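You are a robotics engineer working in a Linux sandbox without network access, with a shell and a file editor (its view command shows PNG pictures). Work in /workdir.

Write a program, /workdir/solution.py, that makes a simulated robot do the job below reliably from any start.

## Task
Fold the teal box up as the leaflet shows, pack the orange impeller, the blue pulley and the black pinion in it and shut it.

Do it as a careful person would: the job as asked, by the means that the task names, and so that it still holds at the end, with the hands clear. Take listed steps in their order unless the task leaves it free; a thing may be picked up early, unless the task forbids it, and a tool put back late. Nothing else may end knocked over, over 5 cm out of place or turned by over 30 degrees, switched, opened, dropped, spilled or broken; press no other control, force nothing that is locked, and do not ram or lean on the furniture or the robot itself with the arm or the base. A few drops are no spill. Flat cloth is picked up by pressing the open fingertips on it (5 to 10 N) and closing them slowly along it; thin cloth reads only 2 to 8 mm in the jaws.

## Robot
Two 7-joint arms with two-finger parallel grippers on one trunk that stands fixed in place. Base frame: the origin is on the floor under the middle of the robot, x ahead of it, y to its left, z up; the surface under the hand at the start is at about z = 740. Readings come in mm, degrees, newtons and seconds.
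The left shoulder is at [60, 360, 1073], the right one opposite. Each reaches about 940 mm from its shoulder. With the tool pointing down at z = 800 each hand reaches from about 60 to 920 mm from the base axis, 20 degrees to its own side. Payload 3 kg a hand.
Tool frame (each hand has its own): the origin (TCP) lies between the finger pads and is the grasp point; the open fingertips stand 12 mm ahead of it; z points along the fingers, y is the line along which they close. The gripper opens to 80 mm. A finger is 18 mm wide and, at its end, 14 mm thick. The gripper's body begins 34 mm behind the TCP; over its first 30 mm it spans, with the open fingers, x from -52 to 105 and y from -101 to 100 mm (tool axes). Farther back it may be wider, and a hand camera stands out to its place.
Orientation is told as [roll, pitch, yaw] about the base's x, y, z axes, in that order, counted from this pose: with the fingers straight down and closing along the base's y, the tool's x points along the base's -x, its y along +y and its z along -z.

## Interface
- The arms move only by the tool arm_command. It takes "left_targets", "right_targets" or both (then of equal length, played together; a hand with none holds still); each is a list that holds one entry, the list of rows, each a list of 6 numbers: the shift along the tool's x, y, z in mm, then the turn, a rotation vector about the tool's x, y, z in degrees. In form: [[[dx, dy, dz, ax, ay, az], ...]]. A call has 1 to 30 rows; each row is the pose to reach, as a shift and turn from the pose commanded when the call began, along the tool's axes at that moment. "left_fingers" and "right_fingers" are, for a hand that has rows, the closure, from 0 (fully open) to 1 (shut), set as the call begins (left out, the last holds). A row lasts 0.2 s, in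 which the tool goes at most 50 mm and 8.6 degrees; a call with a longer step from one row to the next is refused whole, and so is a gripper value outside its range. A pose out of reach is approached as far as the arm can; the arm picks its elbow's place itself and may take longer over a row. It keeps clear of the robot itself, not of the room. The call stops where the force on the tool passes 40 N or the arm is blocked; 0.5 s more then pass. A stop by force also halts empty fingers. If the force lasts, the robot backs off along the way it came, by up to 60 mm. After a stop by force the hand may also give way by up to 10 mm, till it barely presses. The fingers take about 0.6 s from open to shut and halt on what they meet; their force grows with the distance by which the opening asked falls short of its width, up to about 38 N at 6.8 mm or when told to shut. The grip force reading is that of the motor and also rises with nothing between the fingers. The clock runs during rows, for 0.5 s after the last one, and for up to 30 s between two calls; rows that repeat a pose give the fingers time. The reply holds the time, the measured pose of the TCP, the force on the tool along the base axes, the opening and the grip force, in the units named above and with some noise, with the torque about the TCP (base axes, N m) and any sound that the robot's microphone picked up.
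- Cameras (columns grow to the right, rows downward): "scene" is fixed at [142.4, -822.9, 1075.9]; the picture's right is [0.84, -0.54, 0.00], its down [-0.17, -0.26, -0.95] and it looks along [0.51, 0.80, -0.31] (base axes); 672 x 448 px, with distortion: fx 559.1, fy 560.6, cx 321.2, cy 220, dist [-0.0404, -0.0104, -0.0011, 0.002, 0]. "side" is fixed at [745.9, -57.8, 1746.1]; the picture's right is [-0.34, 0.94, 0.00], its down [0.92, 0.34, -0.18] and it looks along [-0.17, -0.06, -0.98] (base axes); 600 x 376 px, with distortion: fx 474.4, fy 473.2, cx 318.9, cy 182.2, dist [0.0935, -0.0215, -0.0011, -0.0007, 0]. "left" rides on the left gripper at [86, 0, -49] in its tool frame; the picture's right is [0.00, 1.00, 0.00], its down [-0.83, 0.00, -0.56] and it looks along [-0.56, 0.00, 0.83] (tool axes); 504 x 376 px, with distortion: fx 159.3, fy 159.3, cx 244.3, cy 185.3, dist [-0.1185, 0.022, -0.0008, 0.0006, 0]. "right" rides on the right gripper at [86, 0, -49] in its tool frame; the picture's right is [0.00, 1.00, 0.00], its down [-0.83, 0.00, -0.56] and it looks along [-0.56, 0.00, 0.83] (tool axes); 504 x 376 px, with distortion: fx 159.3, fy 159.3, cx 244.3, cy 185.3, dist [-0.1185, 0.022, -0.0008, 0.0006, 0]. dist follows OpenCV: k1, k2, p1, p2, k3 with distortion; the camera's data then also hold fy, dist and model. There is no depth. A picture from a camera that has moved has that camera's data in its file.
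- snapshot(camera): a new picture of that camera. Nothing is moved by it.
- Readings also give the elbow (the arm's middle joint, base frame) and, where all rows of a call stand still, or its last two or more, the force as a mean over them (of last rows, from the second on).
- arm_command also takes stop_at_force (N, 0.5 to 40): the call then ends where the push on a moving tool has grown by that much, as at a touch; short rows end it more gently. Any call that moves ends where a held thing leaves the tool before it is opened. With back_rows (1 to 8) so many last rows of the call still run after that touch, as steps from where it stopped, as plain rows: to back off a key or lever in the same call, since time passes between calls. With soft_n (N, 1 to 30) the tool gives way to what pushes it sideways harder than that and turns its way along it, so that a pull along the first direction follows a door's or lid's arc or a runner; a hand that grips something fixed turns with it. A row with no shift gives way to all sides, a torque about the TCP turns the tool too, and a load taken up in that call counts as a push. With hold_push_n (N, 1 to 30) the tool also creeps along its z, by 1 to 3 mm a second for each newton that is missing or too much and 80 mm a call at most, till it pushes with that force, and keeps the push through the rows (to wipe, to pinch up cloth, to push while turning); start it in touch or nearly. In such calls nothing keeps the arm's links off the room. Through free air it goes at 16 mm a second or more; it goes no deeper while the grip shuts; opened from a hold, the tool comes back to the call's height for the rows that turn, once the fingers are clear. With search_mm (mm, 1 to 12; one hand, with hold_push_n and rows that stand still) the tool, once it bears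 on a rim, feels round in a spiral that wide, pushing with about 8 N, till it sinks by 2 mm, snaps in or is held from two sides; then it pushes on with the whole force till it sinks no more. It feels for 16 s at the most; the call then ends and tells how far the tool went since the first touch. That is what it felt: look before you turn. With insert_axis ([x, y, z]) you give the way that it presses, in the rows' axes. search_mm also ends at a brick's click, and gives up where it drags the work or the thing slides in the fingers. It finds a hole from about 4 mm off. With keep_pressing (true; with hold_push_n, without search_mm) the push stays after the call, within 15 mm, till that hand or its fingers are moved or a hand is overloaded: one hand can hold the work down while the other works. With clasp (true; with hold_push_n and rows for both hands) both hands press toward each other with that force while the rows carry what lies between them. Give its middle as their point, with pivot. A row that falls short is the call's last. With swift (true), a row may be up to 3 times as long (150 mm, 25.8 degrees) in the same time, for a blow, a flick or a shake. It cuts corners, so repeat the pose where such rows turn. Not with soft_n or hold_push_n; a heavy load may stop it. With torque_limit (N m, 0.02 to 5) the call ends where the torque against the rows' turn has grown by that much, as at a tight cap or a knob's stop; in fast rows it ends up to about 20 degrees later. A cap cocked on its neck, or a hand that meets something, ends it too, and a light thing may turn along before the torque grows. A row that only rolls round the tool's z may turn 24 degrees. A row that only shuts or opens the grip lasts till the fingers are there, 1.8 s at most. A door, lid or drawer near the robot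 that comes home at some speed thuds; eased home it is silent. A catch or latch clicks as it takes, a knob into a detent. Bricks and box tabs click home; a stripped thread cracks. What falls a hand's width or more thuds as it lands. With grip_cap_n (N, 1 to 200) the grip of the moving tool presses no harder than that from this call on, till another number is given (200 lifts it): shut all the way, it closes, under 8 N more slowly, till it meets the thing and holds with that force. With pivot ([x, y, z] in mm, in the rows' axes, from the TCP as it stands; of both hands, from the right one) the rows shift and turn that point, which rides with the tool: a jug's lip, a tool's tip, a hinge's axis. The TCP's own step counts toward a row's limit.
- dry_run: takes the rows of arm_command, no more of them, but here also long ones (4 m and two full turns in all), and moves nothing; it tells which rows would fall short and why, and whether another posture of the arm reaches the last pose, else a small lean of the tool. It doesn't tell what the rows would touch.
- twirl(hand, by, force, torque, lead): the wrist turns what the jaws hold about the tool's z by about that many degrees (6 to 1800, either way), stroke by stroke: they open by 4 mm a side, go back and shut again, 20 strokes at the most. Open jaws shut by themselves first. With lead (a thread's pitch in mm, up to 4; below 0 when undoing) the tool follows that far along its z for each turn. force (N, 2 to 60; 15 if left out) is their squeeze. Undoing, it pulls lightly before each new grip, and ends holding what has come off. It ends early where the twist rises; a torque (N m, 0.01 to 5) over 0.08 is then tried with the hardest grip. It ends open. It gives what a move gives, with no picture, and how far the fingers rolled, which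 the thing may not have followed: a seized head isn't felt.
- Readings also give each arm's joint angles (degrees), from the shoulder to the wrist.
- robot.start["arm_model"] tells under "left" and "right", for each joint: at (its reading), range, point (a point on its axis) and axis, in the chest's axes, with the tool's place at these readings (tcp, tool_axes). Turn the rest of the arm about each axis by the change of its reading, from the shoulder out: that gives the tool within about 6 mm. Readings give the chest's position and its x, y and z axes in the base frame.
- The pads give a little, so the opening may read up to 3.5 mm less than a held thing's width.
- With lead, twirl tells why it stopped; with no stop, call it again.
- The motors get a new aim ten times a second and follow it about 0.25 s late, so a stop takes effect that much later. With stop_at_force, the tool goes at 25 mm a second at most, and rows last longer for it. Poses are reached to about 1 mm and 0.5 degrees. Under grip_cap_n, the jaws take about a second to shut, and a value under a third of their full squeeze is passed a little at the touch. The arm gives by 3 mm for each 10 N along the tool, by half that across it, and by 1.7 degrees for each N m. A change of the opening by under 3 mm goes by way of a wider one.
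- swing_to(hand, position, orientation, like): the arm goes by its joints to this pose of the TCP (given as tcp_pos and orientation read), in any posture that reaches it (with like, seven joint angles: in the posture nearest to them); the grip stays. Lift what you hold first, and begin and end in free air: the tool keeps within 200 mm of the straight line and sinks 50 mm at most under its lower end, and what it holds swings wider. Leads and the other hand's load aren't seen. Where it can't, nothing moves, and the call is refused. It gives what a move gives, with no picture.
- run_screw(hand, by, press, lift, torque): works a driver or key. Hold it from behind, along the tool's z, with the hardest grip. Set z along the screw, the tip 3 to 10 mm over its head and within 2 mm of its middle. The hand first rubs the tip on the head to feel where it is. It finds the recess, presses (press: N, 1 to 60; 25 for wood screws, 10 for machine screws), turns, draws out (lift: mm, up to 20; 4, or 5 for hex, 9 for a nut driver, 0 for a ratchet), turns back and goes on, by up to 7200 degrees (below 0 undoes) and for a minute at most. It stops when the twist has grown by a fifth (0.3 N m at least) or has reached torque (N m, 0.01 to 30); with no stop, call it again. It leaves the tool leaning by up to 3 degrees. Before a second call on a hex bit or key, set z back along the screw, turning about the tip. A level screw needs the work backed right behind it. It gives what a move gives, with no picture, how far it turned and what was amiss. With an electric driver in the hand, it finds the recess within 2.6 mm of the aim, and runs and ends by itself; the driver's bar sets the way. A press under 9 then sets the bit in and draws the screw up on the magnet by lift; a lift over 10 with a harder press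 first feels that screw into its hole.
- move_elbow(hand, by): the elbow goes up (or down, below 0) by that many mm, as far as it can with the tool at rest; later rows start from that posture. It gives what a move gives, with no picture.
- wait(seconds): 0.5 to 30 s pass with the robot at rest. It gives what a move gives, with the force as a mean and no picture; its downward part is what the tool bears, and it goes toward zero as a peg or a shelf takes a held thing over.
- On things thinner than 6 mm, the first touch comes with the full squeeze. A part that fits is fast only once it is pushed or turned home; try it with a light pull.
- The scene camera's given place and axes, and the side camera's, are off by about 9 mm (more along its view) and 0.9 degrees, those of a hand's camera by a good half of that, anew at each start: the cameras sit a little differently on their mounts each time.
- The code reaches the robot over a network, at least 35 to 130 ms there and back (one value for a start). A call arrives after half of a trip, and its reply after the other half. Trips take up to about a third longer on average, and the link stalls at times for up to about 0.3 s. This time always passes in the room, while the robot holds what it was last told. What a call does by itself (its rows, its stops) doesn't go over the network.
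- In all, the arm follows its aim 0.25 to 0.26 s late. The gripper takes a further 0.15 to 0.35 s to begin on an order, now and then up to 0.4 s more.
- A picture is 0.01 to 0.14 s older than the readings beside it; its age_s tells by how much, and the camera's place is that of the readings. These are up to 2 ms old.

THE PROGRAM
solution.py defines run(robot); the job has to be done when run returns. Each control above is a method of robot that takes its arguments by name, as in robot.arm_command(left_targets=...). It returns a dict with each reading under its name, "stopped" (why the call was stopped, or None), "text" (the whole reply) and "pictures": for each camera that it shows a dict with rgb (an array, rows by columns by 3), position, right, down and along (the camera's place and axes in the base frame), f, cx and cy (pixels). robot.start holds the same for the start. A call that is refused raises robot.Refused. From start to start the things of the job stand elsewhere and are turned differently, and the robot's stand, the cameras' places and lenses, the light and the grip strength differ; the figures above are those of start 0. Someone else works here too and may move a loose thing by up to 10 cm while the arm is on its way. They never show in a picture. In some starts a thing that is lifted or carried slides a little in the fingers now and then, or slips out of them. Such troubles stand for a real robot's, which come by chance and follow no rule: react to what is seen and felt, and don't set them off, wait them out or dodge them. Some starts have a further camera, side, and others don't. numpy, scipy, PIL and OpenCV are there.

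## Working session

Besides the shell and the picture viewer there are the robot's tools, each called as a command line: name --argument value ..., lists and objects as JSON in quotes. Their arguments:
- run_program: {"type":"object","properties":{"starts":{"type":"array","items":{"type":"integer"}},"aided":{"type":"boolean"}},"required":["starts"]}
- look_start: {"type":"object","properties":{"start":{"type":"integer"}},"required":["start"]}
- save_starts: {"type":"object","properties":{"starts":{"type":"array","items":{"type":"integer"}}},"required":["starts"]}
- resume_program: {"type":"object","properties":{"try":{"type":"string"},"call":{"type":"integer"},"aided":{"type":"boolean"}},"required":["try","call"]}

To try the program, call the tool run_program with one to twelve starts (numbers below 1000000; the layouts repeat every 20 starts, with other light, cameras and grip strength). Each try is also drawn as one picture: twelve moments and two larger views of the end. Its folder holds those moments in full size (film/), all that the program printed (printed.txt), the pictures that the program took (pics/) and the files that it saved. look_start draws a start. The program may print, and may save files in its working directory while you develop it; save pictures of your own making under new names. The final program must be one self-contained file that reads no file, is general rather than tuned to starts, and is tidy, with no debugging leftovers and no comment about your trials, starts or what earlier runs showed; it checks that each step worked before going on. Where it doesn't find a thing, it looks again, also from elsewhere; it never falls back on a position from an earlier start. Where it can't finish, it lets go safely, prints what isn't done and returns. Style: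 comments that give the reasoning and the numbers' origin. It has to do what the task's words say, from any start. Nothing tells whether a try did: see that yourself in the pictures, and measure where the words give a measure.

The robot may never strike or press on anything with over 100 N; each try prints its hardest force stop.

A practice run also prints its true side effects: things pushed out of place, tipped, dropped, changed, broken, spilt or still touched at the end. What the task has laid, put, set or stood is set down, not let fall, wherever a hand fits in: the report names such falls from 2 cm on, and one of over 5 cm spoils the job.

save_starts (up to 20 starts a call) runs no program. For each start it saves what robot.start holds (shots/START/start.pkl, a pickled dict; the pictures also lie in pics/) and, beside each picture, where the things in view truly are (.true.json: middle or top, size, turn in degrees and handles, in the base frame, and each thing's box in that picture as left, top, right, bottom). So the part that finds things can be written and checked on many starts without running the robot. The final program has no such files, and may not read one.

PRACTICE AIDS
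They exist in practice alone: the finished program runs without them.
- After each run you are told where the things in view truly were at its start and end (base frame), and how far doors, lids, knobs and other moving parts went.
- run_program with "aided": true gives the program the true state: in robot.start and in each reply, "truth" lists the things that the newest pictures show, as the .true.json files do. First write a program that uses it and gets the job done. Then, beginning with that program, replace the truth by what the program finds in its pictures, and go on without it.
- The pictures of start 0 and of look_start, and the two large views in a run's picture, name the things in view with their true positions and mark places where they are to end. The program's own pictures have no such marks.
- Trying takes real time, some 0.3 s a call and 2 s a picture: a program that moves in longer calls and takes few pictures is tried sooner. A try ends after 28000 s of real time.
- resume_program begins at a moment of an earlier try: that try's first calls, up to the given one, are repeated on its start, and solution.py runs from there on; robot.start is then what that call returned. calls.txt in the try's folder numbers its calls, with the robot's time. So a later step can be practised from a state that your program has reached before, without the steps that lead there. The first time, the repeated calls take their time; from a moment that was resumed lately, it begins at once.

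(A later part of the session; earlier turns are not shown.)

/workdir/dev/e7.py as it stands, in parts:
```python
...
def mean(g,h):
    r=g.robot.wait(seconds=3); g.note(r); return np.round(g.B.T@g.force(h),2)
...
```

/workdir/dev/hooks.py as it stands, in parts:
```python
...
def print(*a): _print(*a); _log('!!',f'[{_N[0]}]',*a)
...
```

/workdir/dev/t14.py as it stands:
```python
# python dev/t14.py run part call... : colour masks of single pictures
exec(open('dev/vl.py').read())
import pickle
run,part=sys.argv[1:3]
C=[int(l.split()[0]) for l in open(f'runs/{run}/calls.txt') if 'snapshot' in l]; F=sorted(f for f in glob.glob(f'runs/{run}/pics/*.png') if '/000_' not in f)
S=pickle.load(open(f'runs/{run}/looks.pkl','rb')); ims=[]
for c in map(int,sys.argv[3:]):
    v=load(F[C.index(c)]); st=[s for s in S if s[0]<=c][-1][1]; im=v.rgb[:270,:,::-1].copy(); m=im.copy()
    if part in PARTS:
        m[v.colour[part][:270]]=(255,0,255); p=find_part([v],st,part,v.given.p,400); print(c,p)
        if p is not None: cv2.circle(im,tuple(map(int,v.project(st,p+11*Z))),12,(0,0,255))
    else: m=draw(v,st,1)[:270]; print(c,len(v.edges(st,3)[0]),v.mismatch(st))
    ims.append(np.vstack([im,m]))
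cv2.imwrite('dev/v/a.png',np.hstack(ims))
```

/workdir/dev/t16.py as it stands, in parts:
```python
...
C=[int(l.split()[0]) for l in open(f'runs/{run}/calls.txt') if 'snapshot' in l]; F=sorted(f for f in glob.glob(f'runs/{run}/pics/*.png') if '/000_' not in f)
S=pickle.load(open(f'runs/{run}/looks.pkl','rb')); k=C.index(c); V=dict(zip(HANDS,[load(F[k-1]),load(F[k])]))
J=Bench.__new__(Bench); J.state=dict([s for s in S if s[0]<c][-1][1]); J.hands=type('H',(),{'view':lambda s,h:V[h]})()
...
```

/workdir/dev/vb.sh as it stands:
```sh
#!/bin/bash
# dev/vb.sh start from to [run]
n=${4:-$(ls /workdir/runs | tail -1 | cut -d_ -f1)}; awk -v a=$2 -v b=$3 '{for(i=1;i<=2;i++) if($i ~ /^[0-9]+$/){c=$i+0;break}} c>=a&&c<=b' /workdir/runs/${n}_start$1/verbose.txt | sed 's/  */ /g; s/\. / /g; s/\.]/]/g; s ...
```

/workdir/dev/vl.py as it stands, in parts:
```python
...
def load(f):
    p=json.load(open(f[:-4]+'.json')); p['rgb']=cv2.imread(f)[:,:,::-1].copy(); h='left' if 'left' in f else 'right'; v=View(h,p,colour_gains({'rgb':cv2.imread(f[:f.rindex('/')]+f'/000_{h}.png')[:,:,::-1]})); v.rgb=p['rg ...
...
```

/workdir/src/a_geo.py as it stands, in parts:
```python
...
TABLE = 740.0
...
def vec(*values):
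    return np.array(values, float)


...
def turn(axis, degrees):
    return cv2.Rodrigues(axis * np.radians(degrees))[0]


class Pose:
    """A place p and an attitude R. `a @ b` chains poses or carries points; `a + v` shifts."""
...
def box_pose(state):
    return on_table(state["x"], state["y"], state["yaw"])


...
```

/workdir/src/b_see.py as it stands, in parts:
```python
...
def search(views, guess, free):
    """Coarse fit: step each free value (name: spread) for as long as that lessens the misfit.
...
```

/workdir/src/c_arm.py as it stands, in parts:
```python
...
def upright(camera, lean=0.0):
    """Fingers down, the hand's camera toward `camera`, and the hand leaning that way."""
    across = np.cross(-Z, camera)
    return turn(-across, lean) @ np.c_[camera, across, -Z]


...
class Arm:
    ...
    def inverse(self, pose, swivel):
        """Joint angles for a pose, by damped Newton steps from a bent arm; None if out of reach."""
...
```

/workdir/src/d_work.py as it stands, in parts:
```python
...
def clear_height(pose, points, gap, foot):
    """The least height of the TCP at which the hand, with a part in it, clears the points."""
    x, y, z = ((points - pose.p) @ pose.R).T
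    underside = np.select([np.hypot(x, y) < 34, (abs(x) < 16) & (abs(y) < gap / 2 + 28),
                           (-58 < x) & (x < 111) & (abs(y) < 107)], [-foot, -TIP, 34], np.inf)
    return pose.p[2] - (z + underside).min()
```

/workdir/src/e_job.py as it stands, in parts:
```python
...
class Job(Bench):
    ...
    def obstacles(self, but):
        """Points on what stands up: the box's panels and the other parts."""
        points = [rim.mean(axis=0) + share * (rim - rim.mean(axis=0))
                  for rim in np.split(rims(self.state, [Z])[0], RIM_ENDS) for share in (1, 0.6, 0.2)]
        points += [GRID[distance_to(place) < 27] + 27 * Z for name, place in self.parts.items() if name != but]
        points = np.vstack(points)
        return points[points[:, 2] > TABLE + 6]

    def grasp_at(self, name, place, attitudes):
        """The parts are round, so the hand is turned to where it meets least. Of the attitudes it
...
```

View /workdir/dev/v/a.png

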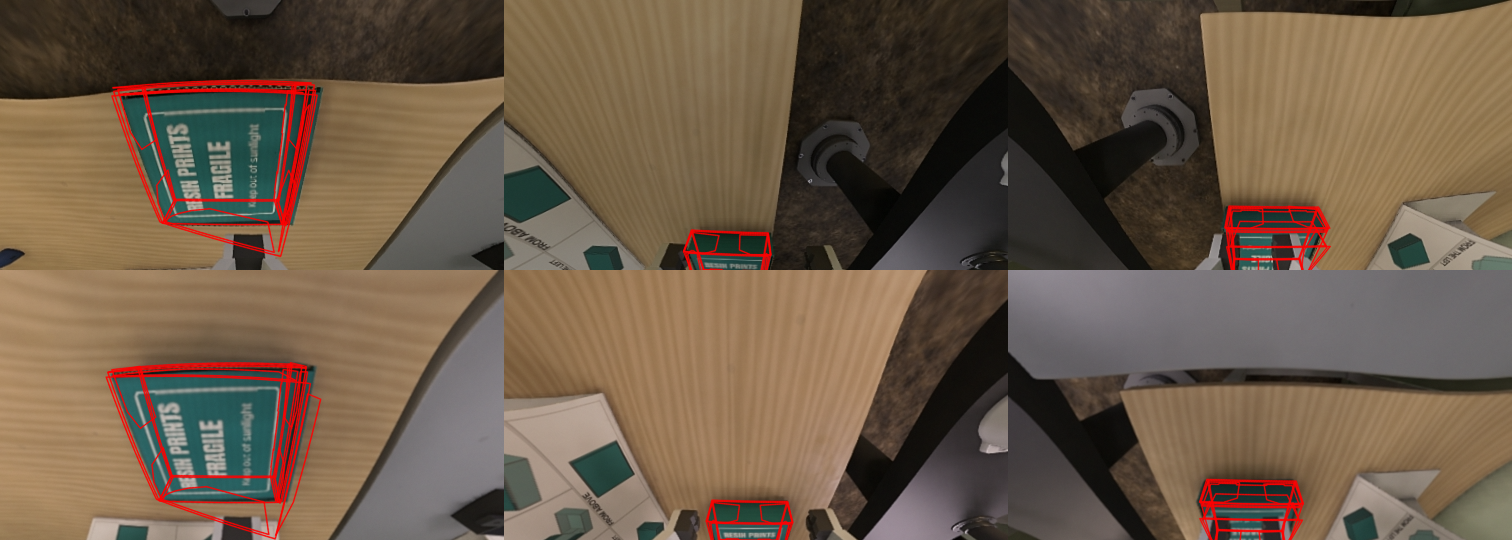

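```bash
cd /workdir; bash dev/vb.sh 133 491 552 067 | cut -c1-190; ls runs/067_start133/film
```

```text
 492 l 1 [-60.6 -0.8 141.7] F [0 0 -1] g 62.3 
 493 l 12 [-5 -200.5 169.4] F [-1 -1 0] g 62.3 
 look 495 519,-53,181 mv0 err 0,-1,-0 n 309 | 
 496 l 14 [-120.6 -210.7 89 ] F [0 1 0] g 60.2 
 498 l 1 [-122.7 -210.8 88.9] F [1 0 0] g 60.2 
 499 l 13 S [-124.3 -211.2 25.8] F [0 0 0] g 60.2 
 500 l 9 G [-124.4 -211.3 25.9] F [1 0 0] g 0.5 
!! [500] Trying to pack the pulley: the pulley isn't in the hand
 501 l 6 G [-124.4 -211.3 25.9] F [0 0 0] g 20.5 
 502 l 3 [-124.1 -210.8 86 ] F [0 -1 0] g 20.5 
 503 r 6 G [4.5 260.2 170.3] F [1 -1 0] g 49.6 
 504 l 2 [-124.4 -210.4 141.9] F [0 0 0] g 20.5 
 505 l 12 [-4.6 -201.1 169.2] F [0 0 0] g 20.5 
 look 507 519,-53,181 mv0 err 0,-1,-0 n 322 fw~90 wt~78 iw~99 bw~16 lid~-2 flap~71 ns~111 nw~92 nfe~101 nbe~93 fs~88 fw~45 ffe~87 fbe~93 | 
 508 l 1 [-2.1 -199.4 170.1] F [0 0 1] g 20.5 
 look 510 519,-53,181 mv0 err 0,-1,-0 n 323 | 
 511 l 14 [-122.9 -210.1 90.2] F [0 1 0] g 59.4 
 513 l 6 [-167.9 -168.9 90.1] F [0 0 0] g 59.4 
 515 l 1 [-168.2 -167.6 90.4] F [0 1 -1] g 59.4 
 516 l 14 S [-167.6 -167.9 25.8] F [0 1 0] g 59.4 
 517 l 9 G [-167.7 -168.1 25.7] F [1 0 0] g 44.4 
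 518 l 2 [-169.1 -168.1 36.6] F [0 1 0] g 44.4 
 STOP 519 stopped in row 14 (left hand): the held thing left the tool; the commanded pose is now the measured one
 519 l 18 [-65.4 -87.8 91.6] F [0 0 0] g 21.7 touch 
!! [519] Trying to pack the pulley: the pulley isn't in the hand
 520 l 6 G [-65.5 -88.3 91.2] F [0 0 0] g 42.0 
 521 l 3 [-65.9 -88.7 151.7] F [0 0 0] g 42.0 
 522 r 6 G [3.2 259.8 169.9] F [0 0 0] g 69.7 
 523 l 4 [-2.1 -200.6 172 ] F [0 0 0] g 42.0 
 look 525 519,-53,181 mv0 err 0,-1,-0 n 316 fw~89 wt~78 iw~99 bw~16 lid~-2 flap~90 ns~88 nw~92 nfe~100 nbe~93 fs~87 fw~46 ffe~86 fbe~94 | 
 526 l 1 [-2.4 -199.3 169.5] F [0 0 0] g 42.0 
 look 528 519,-53,181 mv0 err 0,-1,-0 n 311 | 
 529 l 14 [-67 -88.1 88.2] F [0 0 0] g 60.2 
 531 l 4 [-94.3 -110.4 89.6] F [0 1 0] g 60.2 
 533 l 1 [-93.1 -109.8 90 ] F [0 0 -2] g 60.2 
 534 l 13 S [-93.8 -109.4 64.7] F [0 0 2] g 60.2 touch 
!! [534] Trying to pack the pulley: something is in the left hand's way
 535 l 6 G [-93.8 -109.6 64.7] F [0 0 0] g 79.9 
 536 l 3 [-95.2 -109.8 127.1] F [0 0 0] g 79.9 
 537 r 6 G [3.7 259.3 170 ] F [-1 0 -1] g 79.9 
 538 l 1 [-94.1 -110.1 140.6] F [0 -1 -1] g 79.9 
 539 l 12 [-1.2 -199.8 167.5] F [0 -1 1] g 79.9 
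 look 541 520,-53,181 mv0 err -0,-0,1 n 364 fw~89 wt~77 iw~99 bw~16 lid~-2 flap~94 ns~87 nw~92 nfe~98 nbe~93 fs~88 fw~46 ffe~80 fbe~94 | 
 542 l 1 [-2.3 -200 170 ] F [0 0 -1] g 79.9 
 look 544 520,-53,181 mv0 err -0,-0,1 n 367 | 
 546 l 14 [-91.6 -110.4 89.7] F [-1 0 0] g 59.9 
 548 l 1 [-92.2 -111.7 91.2] F [0 0 0] g 59.9 
 549 l 13 S [-91.8 -110.4 64.3] F [1 0 2] g 59.9 touch 
!! [549] Trying to pack the pulley: something is in the left hand's way
 550 l 6 G [-91.9 -110.6 64.6] F [0 0 2] g 79.8 
 551 l 3 [-92.7 -112.5 123.2] F [1 1 0] g 79.8 
 552 r 6 G [2.6 260 170.3] F [0 0 0] g 79.9 
end 552 890.5
00_0s.png
01_37s.png
02_71s.png
03_102s.png
04_147s.png
05_208s.png
06_289s.png
07_405s.png
08_561s.png
09_660s.png
10_771s.png
11_891s.png
```

```bash
cd /workdir; cat dev/vl.py; cat > dev/t18.py <<'E'
exec(open('dev/vl.py').read())
for f in ('c_arm','d_work','e_job'): exec(open(f'src/{f}.py').read())
import pickle,__main__
run='067_start133'
first,N,d,hd=pickle.load(open(f'runs/{run}/step14.pkl','rb'))
J=Job.__new__(Job); J.__dict__.update(d)
S=pickle.load(open(f'runs/{run}/looks.pkl','rb')); J.state=S[-1][1]; T=S[-1][2]
B=box_pose(J.state)
print({k:(B.inverse()@vec(*v['centre'])).round() for k,v in T.items() if 'box' not in k})
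p=B@vec(-92,-110.5,0); J.parts['pulley']=p
pts=J.obstacles('pulley')
for yaw in range(-180,180,15):
    pose=Pose(p+25*Z,turn(Z,yaw)@upright(-X))
    print(yaw,(B.R.T@pose.R[:,1]).round(2),round(pose.R[0,0],2),round(clear_height(pose,pts,60,25)-TABLE))
g=J.grasp_at('pulley',p,[upright(-X,l) for l in (0,10,20)]); print((B.R.T@g.R).round(2))
E
python dev/t18.py; python dev/t14.py 067_start133 pulley 530 532 547
```

```text
import sys,time,json,glob; sys.path.insert(0,'dev')
exec(open('src/a_geo.py').read()); exec(open('src/b_see.py').read())
from tr import *
np.set_printoptions(suppress=True,precision=1,linewidth=200)
def load(f):
    p=json.load(open(f[:-4]+'.json')); p['rgb']=cv2.imread(f)[:,:,::-1].copy(); h='left' if 'left' in f else 'right'; v=View(h,p,colour_gains({'rgb':cv2.imread(f[:f.rindex('/')]+f'/000_{h}.png')[:,:,::-1]})); v.rgb=p['rgb']; v.f=f; return v
def views(d): return [load(f) for f in sorted(glob.glob(d+'/pics/*left.png')+glob.glob(d+'/pics/*right.png'))]
def draw(v,st,z=2):
    im=cv2.resize(v.rgb[:,:,::-1],None,fx=z,fy=z,interpolation=cv2.INTER_CUBIC)
    px=(v.outline(st)+.5)*z-.5
    for r in np.split(px,RIM_ENDS): cv2.polylines(im,[np.round(r*16).astype(np.int32)],True,(0,0,255),1,cv2.LINE_AA,4)
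    return im
{'orange impeller': array([-36.,  16.,  15.]), 'blue pulley': array([ -89., -111.,   13.]), 'black pinion': array([36., 11., 16.])}
-180 [0. 1. 0.] 1.0 79
-165 [-0.2  1.   0. ] 0.97 79
-150 [-0.5  0.9  0. ] 0.87 79
-135 [-0.7  0.7  0. ] 0.71 79
-120 [-0.9  0.5  0. ] 0.5 79
-105 [-1.   0.3  0. ] 0.26 79
-90 [-1.  0.  0.] -0.0 79
-75 [-1.  -0.2  0. ] -0.26 79
-60 [-0.9 -0.5  0. ] -0.5 79
-45 [-0.7 -0.7  0. ] -0.71 79
-30 [-0.5 -0.9  0. ] -0.87 79
-15 [-0.3 -1.   0. ] -0.97 79
0 [-0. -1.  0.] -1.0 79
15 [ 0.2 -1.   0. ] -0.97 79
30 [ 0.5 -0.9  0. ] -0.87 79
45 [ 0.7 -0.7  0. ] -0.71 79
60 [ 0.9 -0.5  0. ] -0.5 79
75 [ 1.  -0.3  0. ] -0.26 79
90 [ 1. -0.  0.] -0.0 79
105 [1.  0.2 0. ] 0.26 79
120 [0.9 0.5 0. ] 0.5 79
135 [0.7 0.7 0. ] 0.71 79
150 [0.5 0.9 0. ] 0.87 79
165 [0.3 1.  0. ] 0.97 79
[[ 1. -0.  0.]
 [-0. -1.  0.]
 [ 0.  0. -1.]]
530 [611.4  59.  740. ]
532 [610.7  58.5 740. ]
547 [610.2  58.6 740. ]
```

View /workdir/dev/v/a.png

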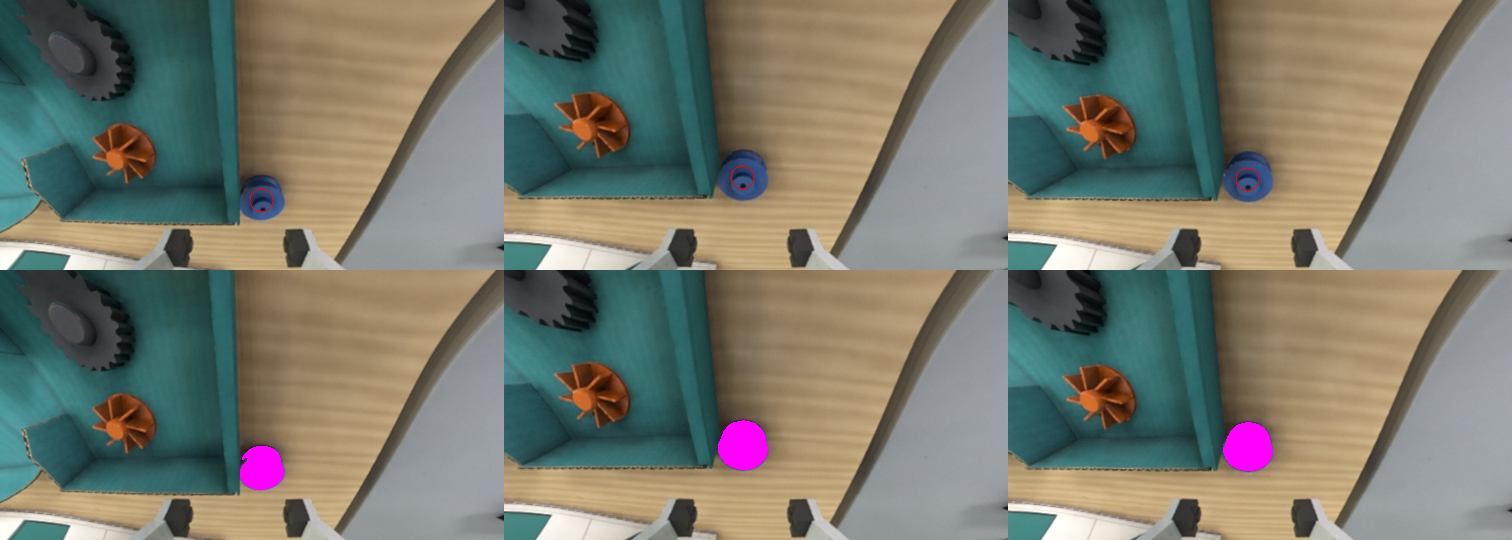

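```bash
cd /workdir; bash dev/vb.sh 138 215 236 067 | cut -c1-170 | head -32; echo; bash dev/vb.sh 138 322 372 067 | grep -v room | cut -c1-170
```

```text
 look 215 457,-50,180 mv2 err 1,2,0 n 268 nfe~79 ns~80 | 
#6 fold the far front ear call 215 t=335
 216 l 1 [-2.7 -200 169.7] F [0 0 0] g 33.7 
 look 218 457,-50,180 mv0 err 1,2,0 n 267 | 
 220 r 7 [-86.1 63.2 139.8] F [1 0 -1] g 49.6 
 222 r 2 [-88 61.2 91.4] F [0 1 0] g 49.6 
 223 l 5 [-148.6 -121.2 139.2] F [1 0 0] g 33.7 
 225 l 2 [-147.8 -119.9 89.4] F [0 0 -1] g 33.7 
 look 227 457,-52,180 mv2 err 1,0,0 n 264 | 
 228 r 1 [-87.9 62 91.8] F [0 0 -1] g 49.6 
 229 r 11 S [-87.8 63.2 37 ] F [1 1 0] g 49.6 touch 
!! [229] Trying to fold the far front ear: something is in the right hand's way
 230 l 6 G [-148.4 -120.8 89.5] F [1 0 0] g 53.5 
 231 l 3 [-148.5 -139.1 149.2] F [1 1 -1] g 53.5 
 232 r 6 G [-87.9 62.7 37.2] F [0 -1 -1] g 69.2 
 233 r 3 [-89.9 79.6 92.6] F [0 0 0] g 69.2 
 234 r 1 [-89.9 78.8 103.6] F [-1 0 -1] g 69.2 
 235 l 7 [-6.5 -198.7 169.4] F [0 0 0] g 53.5 

 323 r 2 [1.000e-01 3.011e+02 1.404e+02] F [0 0 -1] g 75.7 
 325 r 2 [-2.1 301.8 91 ] F [0 -1 -1] g 75.7 
 326 l 13 [137.5 207.3 143.7] F [0 0 0] g 0.2 GAP 25 sw 9 42
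 328 l 2 [140 203.6 91.3] F [1 1 1] g 0.2 GAP 25 sw 1 42
 look 330 460,-48,180 mv3 err 0,4,-1 n 241 | 
 331 r 1 [1.9 302.6 91.8] F [0 0 0] g 75.7 GAP 22 sw 1 42
 332 r 14 S [1.9 302.5 23.4] F [-1 -1 0] g 75.7 GAP 39 sw 1 40
 333 r 5 S [1.1 302.5 17.3] F [0 0 0] g 75.7 touch GAP 41 sw 1 40
 334 r 9 HKI [1.1 302.5 16.8] F [4 1 21] g 75.7 GAP 41 sw 1 40
 335 r 9 HKI [0.9 302.3 16.6] F [4 0 28] g 75.7 GAP 41 sw 1 39
 look 337 461,-41,180 mv7 err 1,11,-1 n 126 | 
 338 l 1 [147.3 202.5 92.2] F [1 0 1] g 0.2 
 339 l 16 S [145.9 203.2 14.5] F [-1 0 0] g 0.2 
 340 l 29 [54.6 202.6 17.4] F [0 1 -1] g 0.2 
 341 l 12 [112.5 202.9 48.8] F [0 0 -1] g 0.2 
 342 l 2 [113.9 204.4 99.6] F [0 0 0] g 0.2 
 343 l 13 [1 -201.3 169.4] F [-1 0 0] g 0.2 
 344 r 9 HKI [-3.000e-01 3.092e+02 1.700e+01] F [1 0 6] g 75.5 
 345 r 4 [-0 309 85.7] F [0 0 0] g 75.6 
 346 r 1 [-1.2 308.7 98.7] F [0 0 0] g 75.6 
 347 r 3 [-1.7 259.8 168.2] F [0 1 -1] g 75.6 
 look 349 461,-51,181 mv10 err 1,1,-0 n 311 nw~-3 | 
!! [349] Trying to fold the near wing: the near wing doesn't stand
 350 l 6 G [-0.6 -211.3 169.2] F [0 1 0] g 19.8 
 351 r 6 G [0.4 249.3 168.5] F [-1 0 0] g 79.5 
 352 l 1 [-1.6 -199.4 169.1] F [0 1 1] g 19.8 
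 look 354 461,-50,181 mv1 err 1,2,-0 n 321 fw~94 wt~80 iw~99 bw~1 lid~-1 flap~-5 ns~88 nw~-2 nfe~88 nbe~93 fs~88 fw~-1 ffe~88 fbe~96 | 
 355 l 1 [-3 -200.4 170.6] F [-1 0 1] g 19.8 
 look 357 461,-50,181 mv0 err 1,2,-0 n 316 | 
 359 r 2 [3.000e-01 3.025e+02 1.404e+02] F [0 0 0] g 75.6 
 361 r 2 [0.6 304 90.3] F [0 0 -1] g 75.6 
 362 l 13 [138.9 203.2 144.9] F [0 -1 0] g 0.0 GAP 31 sw 3 42
 363 l 2 [140.6 205 86.4] F [0 0 1] g 0.0 GAP 26 sw 3 42
 look 365 460,-49,181 mv1 err 0,3,-0 n 238 | 
 366 r 1 [-0.6 301.6 90 ] F [-1 0 0] g 75.6 GAP 24 sw 3 42
 367 r 14 S [2.000e-01 3.005e+02 2.360e+01] F [0 0 0] g 75.6 GAP 38 sw 3 40
 368 r 5 S [0.6 301 17.2] F [0 1 0] g 75.6 touch GAP 40 sw 3 40
 369 r 9 HKI [0.5 300.9 16.8] F [4 -1 20] g 75.2 GAP 40 sw 3 39
 370 r 9 HKI [0.4 300.9 16.7] F [5 -2 28] g 75.2 GAP 40 sw 3 39
 look 372 460,-46,181 mv3 err -0,6,-0 n 144 | 
```

```bash
cd /workdir; cat > dev/t19.py <<'E'
# looks with large errors in runs
import glob,re,sys
tot=0
for d in sorted(sum((glob.glob(f'runs/{r}_start*') for r in sys.argv[1:]),[])):
    step=''; out=[]
    for l in open(d+'/verbose.txt'):
        if l.startswith('#'): step=l.split()[0]
        m=re.search(r'look (\d+) .*err (\S+),(\S+),(\S+) n (\d+)',l)
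        if m:
            tot+=1; c,x,y,a,n=map(float,m.groups())
            if max(abs(x),abs(y))>=4 or abs(a)>=3: out.append(f"{step}@{c:.0f}({x:.0f},{y:.0f},{a:.0f})")
    print(d[5:],' '.join(out))
print(tot)
E
python dev/t19.py 066 067; python dev/t14.py 067_start138 box 336 337 371
```

```text
066_start103 #11@432(1,4,-0)
066_start105 #10@404(1,4,-0) #11@407(0,4,-0)
066_start107 #8@293(5,2,-1)
066_start108 
066_start111 #10@395(0,4,-0)
066_start112 
066_start116 #8@293(6,1,-1) #15@592(4,3,-1)
066_start117 #8@335(6,1,-1)
066_start118 #11@421(1,6,-0)
066_start119 
066_start121 
066_start126 #15@525(4,-0,-1)
067_start108 #2@97(4,2,-1)
067_start120 #8@315(-1,6,1) #15@549(5,-1,-0)
067_start121 #11@418(1,5,0)
067_start122 #10@374(4,1,-0) #11@463(-1,-4,1) #11@470(-0,-4,1) #15@568(3,5,0)
067_start124 
067_start129 
067_start130 
067_start133 
067_start134 
067_start135 #8@307(4,1,-1) #10@402(4,1,-1) #11@462(-4,-1,2) #11@492(13,1,-2) #11@499(15,1,-2) #15@596(4,1,-0)
067_start138 #8@330(0,4,-1) #8@337(1,11,-1) #8@372(-0,6,-0) #8@381(-0,7,1) #10@444(5,2,-1) #15@603(3,5,-1)
067_start139 #8@302(6,1,-1) #8@307(5,0,-1)
1512
336 124 406
337 33 1130
371 110 182
```

View /workdir/dev/v/a.png

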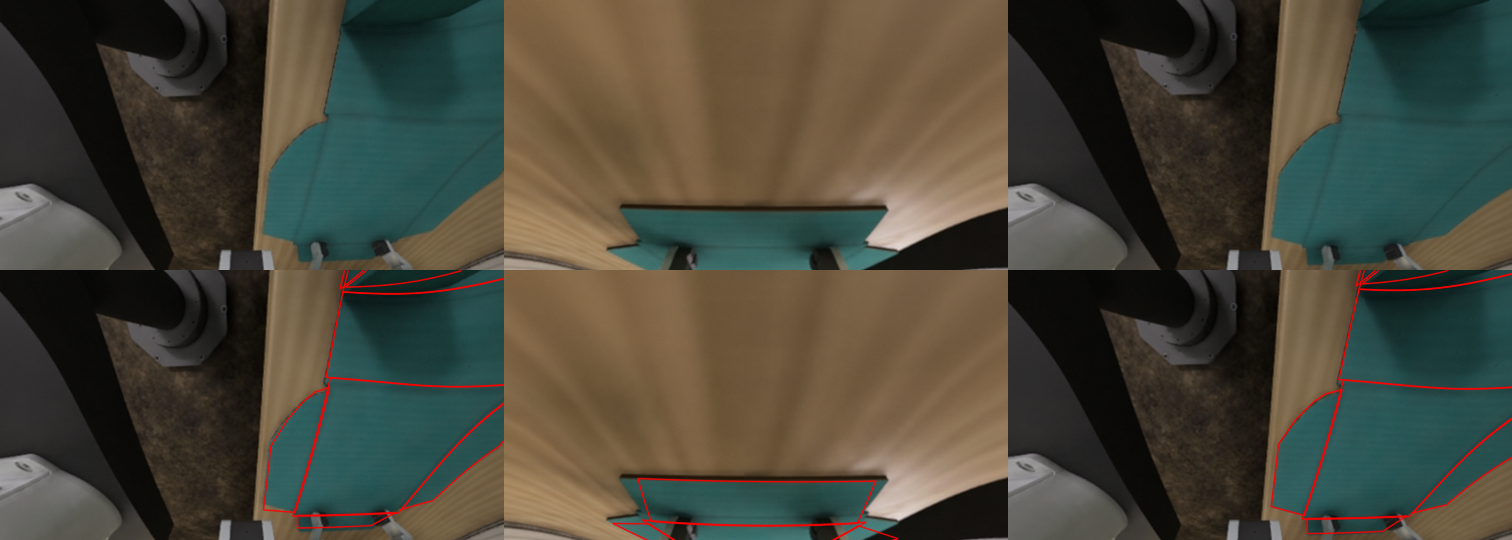

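```bash
cd /workdir; python - <<'E'
s=open('dev/t20.py').read()
s=s.replace("out=[]; mine=None","out=[]; mine=None; off=0")
s=s.replace("        k=C.index(c); V=","        while not (c-off in C and c-off-1 in C): off+=1\n        if step[c][1] or step[c][0] not in STEPS: mine=None; continue\n        k=C.index(c-off); V=")
s=s.replace("def one(d):","STEPS=eval(os.environ.get('STEPS','range(16)'))\ndef one(d):")
open('dev/t20.py','w').write(s)
E
time VAR=dev/v1.py STEPS="(2,3,6,7,8,9,10,11,15)" python dev/t20.py 066 067
```

```text
2 91 new rms [0.8 1.  0.3] max [4.3 2.2 1.4] | old rms [0.8 1.  0.3] max [4.3 2.3 1.4]
3 46 new rms [0.6 0.6 0.4] max [1.6 1.3 0.9] | old rms [0.6 0.6 0.4] max [1.6 1.4 0.9]
6 47 new rms [0.8 0.7 0.4] max [1.4 1.9 0.9] | old rms [0.8 0.7 0.4] max [1.5 1.9 0.9]
7 46 new rms [0.7 0.9 0.3] max [1.5 2.2 0.8] | old rms [0.7 0.8 0.3] max [1.5 2.1 0.8]
8 66 new rms [1.5 2.  0.5] max [ 5.1 10.5  1.3] | old rms [1.9 2.  0.5] max [ 6.3 10.9  1.5]
9 48 new rms [0.9 1.  0.3] max [2.4 2.3 0.9] | old rms [0.9 0.9 0.3] max [2.8 2.3 0.8]
10 68 new rms [1.5 1.4 0.4] max [5.1 3.  0.8] | old rms [1.3 1.3 0.4] max [5.2 2.9 0.8]
11 48 new rms [1.4 1.1 0.7] max [4.7 4.4 1.5] | old rms [3.2 1.2 0.9] max [14.6  4.5  2.4]
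15 47 new rms [0.5 0.6 0.3] max [1.2 1.5 0.6] | old rms [0.6 0.6 0.3] max [1.2 1.5 0.7]
[('066_start107', 8, 293, 5, 2, -1), ('067_start108', 2, 97, 4, 2, -1), ('067_start121', 10, 365, 4, 2, 0), ('067_start122', 10, 374, 4, 1, 0), ('067_start122', 11, 463, 0, -4, 1), ('067_start122', 11, 470, 0, -4, 1), ('067_start135', 8, 307, 4, 1, -1), ('067_start135', 10, 402, 4, 1, -1), ('067_start135', 11, 499, 5, 1, 0), ('067_start138', 8, 330, 0, 4, 0), ('067_start138', 8, 337, 0, 10, -1), ('067_start138', 8, 372, 0, 6, 0), ('067_start138', 10, 444, 5, 2, -1), ('067_start139', 8, 302, 5, 1, -1), ('067_start139', 8, 307, 5, 0, -1)]
real	4m31.714s
user	6m6.908s
sys	0m1.583s
```

```bash
cd /workdir; cat > dev/t21.py <<'E'
exec(open('dev/vl.py').read())
import pickle,re
R=[]
for d in sorted(sum((glob.glob(f'runs/{r}_start*') for r in sys.argv[1:]),[])):
    S=pickle.load(open(d+'/looks.pkl','rb')); info={}; s=0; seq=[]; retried=False
    for l in open(d+'/verbose.txt'):
        if l.startswith('#'): s=int(l.split()[0][1:]); seq=[]
        if l.startswith('!!'): retried=True
        m=re.match(r'\s+look (\d+) ',l)
        if m: info[int(m[1])]=(s,'~' in l,''.join(seq),retried); seq=[]
        m=re.match(r'\s+\d+ ([lr]) \d+ (\w*) *\[\s*(\S+)\s+(\S+)\s+([-\d.e+]+)',l)
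        if m: seq.append('H' if 'HKI' in m[2] else 'S' if 'S' in m[2] else 'v' if 80<float(m[5])<100 else 'p' if float(m[5])>160 else '.')
    base=None
    for c,st,T in S:
        s,ex,q,re_=info[c]; b=T['teal box']; e=lambda st:(*(box_pose(st).inverse()@vec(*b['centre']))[:2],(st['yaw']-b['yaw']+180)%360-180)
        if b['at']<c-1 or re_: continue
        if q.endswith('p') or (q=='' ): base=st; R.append((s,0,*e(st),*e(st)))
        elif base and not ex: R.append((s,1 if q.endswith('v') else 2 if q.endswith('H') else 3,*e(st),*e(base)))
A=np.array(R)
for s in range(1,16):
  for k in range(4):
    a=A[(A[:,0]==s)&(A[:,1]==k)]
    if len(a)>5: print(s,['park','hover','held','pinch'][k],len(a),'updated rms',np.sqrt((a[:,2:5]**2).mean(0)),abs(a[:,2:5]).max(0),'| kept',np.sqrt((a[:,5:]**2).mean(0)),abs(a[:,5:]).max(0))
E
python dev/t21.py 066 067
```

```text
1 park 45 updated rms [0.4 0.8 0.4] [0.9 1.7 0.7] | kept [0.4 0.8 0.4] [0.9 1.7 0.7]
1 hover 22 updated rms [0.5 1.2 0.4] [1.  2.2 0.6] | kept [0.4 0.9 0.4] [0.9 1.7 0.6]
1 held 22 updated rms [0.5 1.3 0.4] [1.2 2.4 0.7] | kept [1.  1.1 0.4] [2.7 2.3 0.6]
2 park 62 updated rms [0.4 0.8 0.3] [1.1 1.8 0.7] | kept [0.4 0.8 0.3] [1.1 1.8 0.7]
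2 hover 42 updated rms [0.6 1.  0.3] [1.6 2.1 0.6] | kept [0.4 0.8 0.3] [1.  1.8 0.6]
2 held 20 updated rms [0.8 1.1 0.3] [1.5 2.3 0.6] | kept [0.5 0.9 0.1] [1.3 1.8 0.4]
2 pinch 21 updated rms [1.  0.9 0.4] [4.3 1.9 1.4] | kept [1.3 0.6 0.4] [2.8 1.5 0.8]
3 park 40 updated rms [0.6 0.9 0.4] [1.5 1.8 0.6] | kept [0.6 0.9 0.4] [1.5 1.8 0.6]
3 hover 20 updated rms [0.6 0.7 0.5] [1.1 1.4 0.9] | kept [0.5 0.8 0.4] [1.  1.8 0.6]
3 pinch 20 updated rms [0.6 0.5 0.4] [1.6 0.9 0.8] | kept [1.6 0.8 0.3] [4.4 1.8 0.6]
4 park 40 updated rms [0.6 0.8 0.3] [1.3 1.8 0.6] | kept [0.6 0.8 0.3] [1.3 1.8 0.6]
4 hover 20 updated rms [0.7 0.8 0.4] [1.5 1.9 0.8] | kept [0.6 0.8 0.3] [1.3 1.4 0.6]
4 pinch 20 updated rms [0.5 0.7 0.4] [0.9 1.7 0.8] | kept [1.2 0.7 0.4] [2.2 1.4 0.8]
5 park 40 updated rms [0.6 0.7 0.3] [1.4 2.1 0.7] | kept [0.6 0.7 0.3] [1.4 2.1 0.7]
5 hover 20 updated rms [0.6 0.8 0.3] [1.2 2.3 0.6] | kept [0.5 0.7 0.2] [1.2 2.1 0.4]
5 pinch 20 updated rms [0.5 0.8 0.4] [0.9 1.2 0.9] | kept [1.4 1.1 0.3] [2.9 2.1 0.9]
6 park 39 updated rms [0.6 0.8 0.3] [1.4 1.9 0.6] | kept [0.6 0.8 0.3] [1.4 1.9 0.6]
6 hover 20 updated rms [0.7 0.7 0.4] [1.3 1.9 0.9] | kept [0.6 0.8 0.3] [1.4 1.9 0.6]
6 pinch 19 updated rms [0.8 0.8 0.4] [1.3 1.9 0.8] | kept [1.2 0.9 0.3] [2.8 1.7 0.6]
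7 park 38 updated rms [0.5 0.8 0.3] [1.2 1.8 0.6] | kept [0.5 0.8 0.3] [1.2 1.8 0.6]
7 hover 19 updated rms [0.8 0.8 0.3] [1.5 1.7 0.7] | kept [0.5 0.8 0.3] [1.1 1.6 0.6]
7 pinch 19 updated rms [0.7 0.8 0.4] [1.3 1.5 0.8] | kept [1.  1.1 0.3] [2.  1.8 0.7]
8 park 44 updated rms [0.6 0.7 0.3] [1.3 1.6 0.7] | kept [0.6 0.7 0.3] [1.3 1.6 0.7]
8 hover 26 updated rms [2.3 1.  0.5] [6.3 2.2 1.5] | kept [0.5 0.7 0.3] [1.3 1.6 0.6]
8 held 19 updated rms [0.7 1.3 0.3] [1.5 2.7 0.7] | kept [0.6 0.7 0.3] [1.  1.6 0.6]
8 pinch 7 updated rms [2.6 1.2 0.8] [5.2 2.  1.4] | kept [1.3 0.9 0.7] [2.4 1.3 1.2]
9 park 36 updated rms [0.5 0.7 0.3] [1.1 1.7 0.7] | kept [0.5 0.7 0.3] [1.1 1.7 0.7]
9 hover 18 updated rms [1.1 0.8 0.3] [2.8 1.8 0.8] | kept [0.6 0.7 0.3] [1.1 1.7 0.7]
9 held 18 updated rms [0.7 0.9 0.3] [1.2 2.1 0.6] | kept [0.9 1.9 0.3] [1.8 3.2 0.5]
10 park 41 updated rms [0.6 1.3 0.3] [1.4 4.3 0.6] | kept [0.6 1.3 0.3] [1.4 4.3 0.6]
10 hover 25 updated rms [1.7 1.4 0.4] [4.1 2.7 0.8] | kept [0.5 0.6 0.3] [1.4 0.9 0.6]
10 held 18 updated rms [0.7 0.7 0.3] [1.2 1.5 0.7] | kept [0.8 1.6 0.3] [1.4 2.7 0.6]
10 pinch 7 updated rms [1.  0.9 0.4] [2.4 1.5 0.8] | kept [0.5 1.2 0.3] [0.8 2.  0.5]
11 park 30 updated rms [0.6 1.9 0.3] [1.4 6.  0.6] | kept [0.6 1.9 0.3] [1.4 6.  0.6]
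11 hover 16 updated rms [1.5 0.5 0.7] [3.5 1.2 1.6] | kept [0.6 2.5 0.3] [1.4 6.  0.6]
11 held 16 updated rms [2.  0.5 0.8] [3.5 1.2 1.5] | kept [0.6 2.6 0.3] [1.4 6.  0.6]
12 park 14 updated rms [0.4 0.5 0.2] [1.  0.8 0.5] | kept [0.4 0.5 0.2] [1.  0.8 0.5]
13 park 14 updated rms [0.6 0.5 0.2] [1.3 0.8 0.5] | kept [0.6 0.5 0.2] [1.3 0.8 0.5]
14 park 12 updated rms [0.5 0.5 0.2] [1.1 0.8 0.5] | kept [0.5 0.5 0.2] [1.1 0.8 0.5]
15 park 11 updated rms [0.7 0.5 0.2] [1.2 0.9 0.5] | kept [0.7 0.5 0.2] [1.2 0.9 0.5]
15 hover 11 updated rms [0.6 0.4 0.3] [1.  0.7 0.5] | kept [0.7 0.5 0.2] [1.2 0.9 0.5]
15 held 10 updated rms [0.5 0.5 0.3] [1.2 0.8 0.7] | kept [0.7 0.5 0.2] [1.2 0.9 0.5]
```

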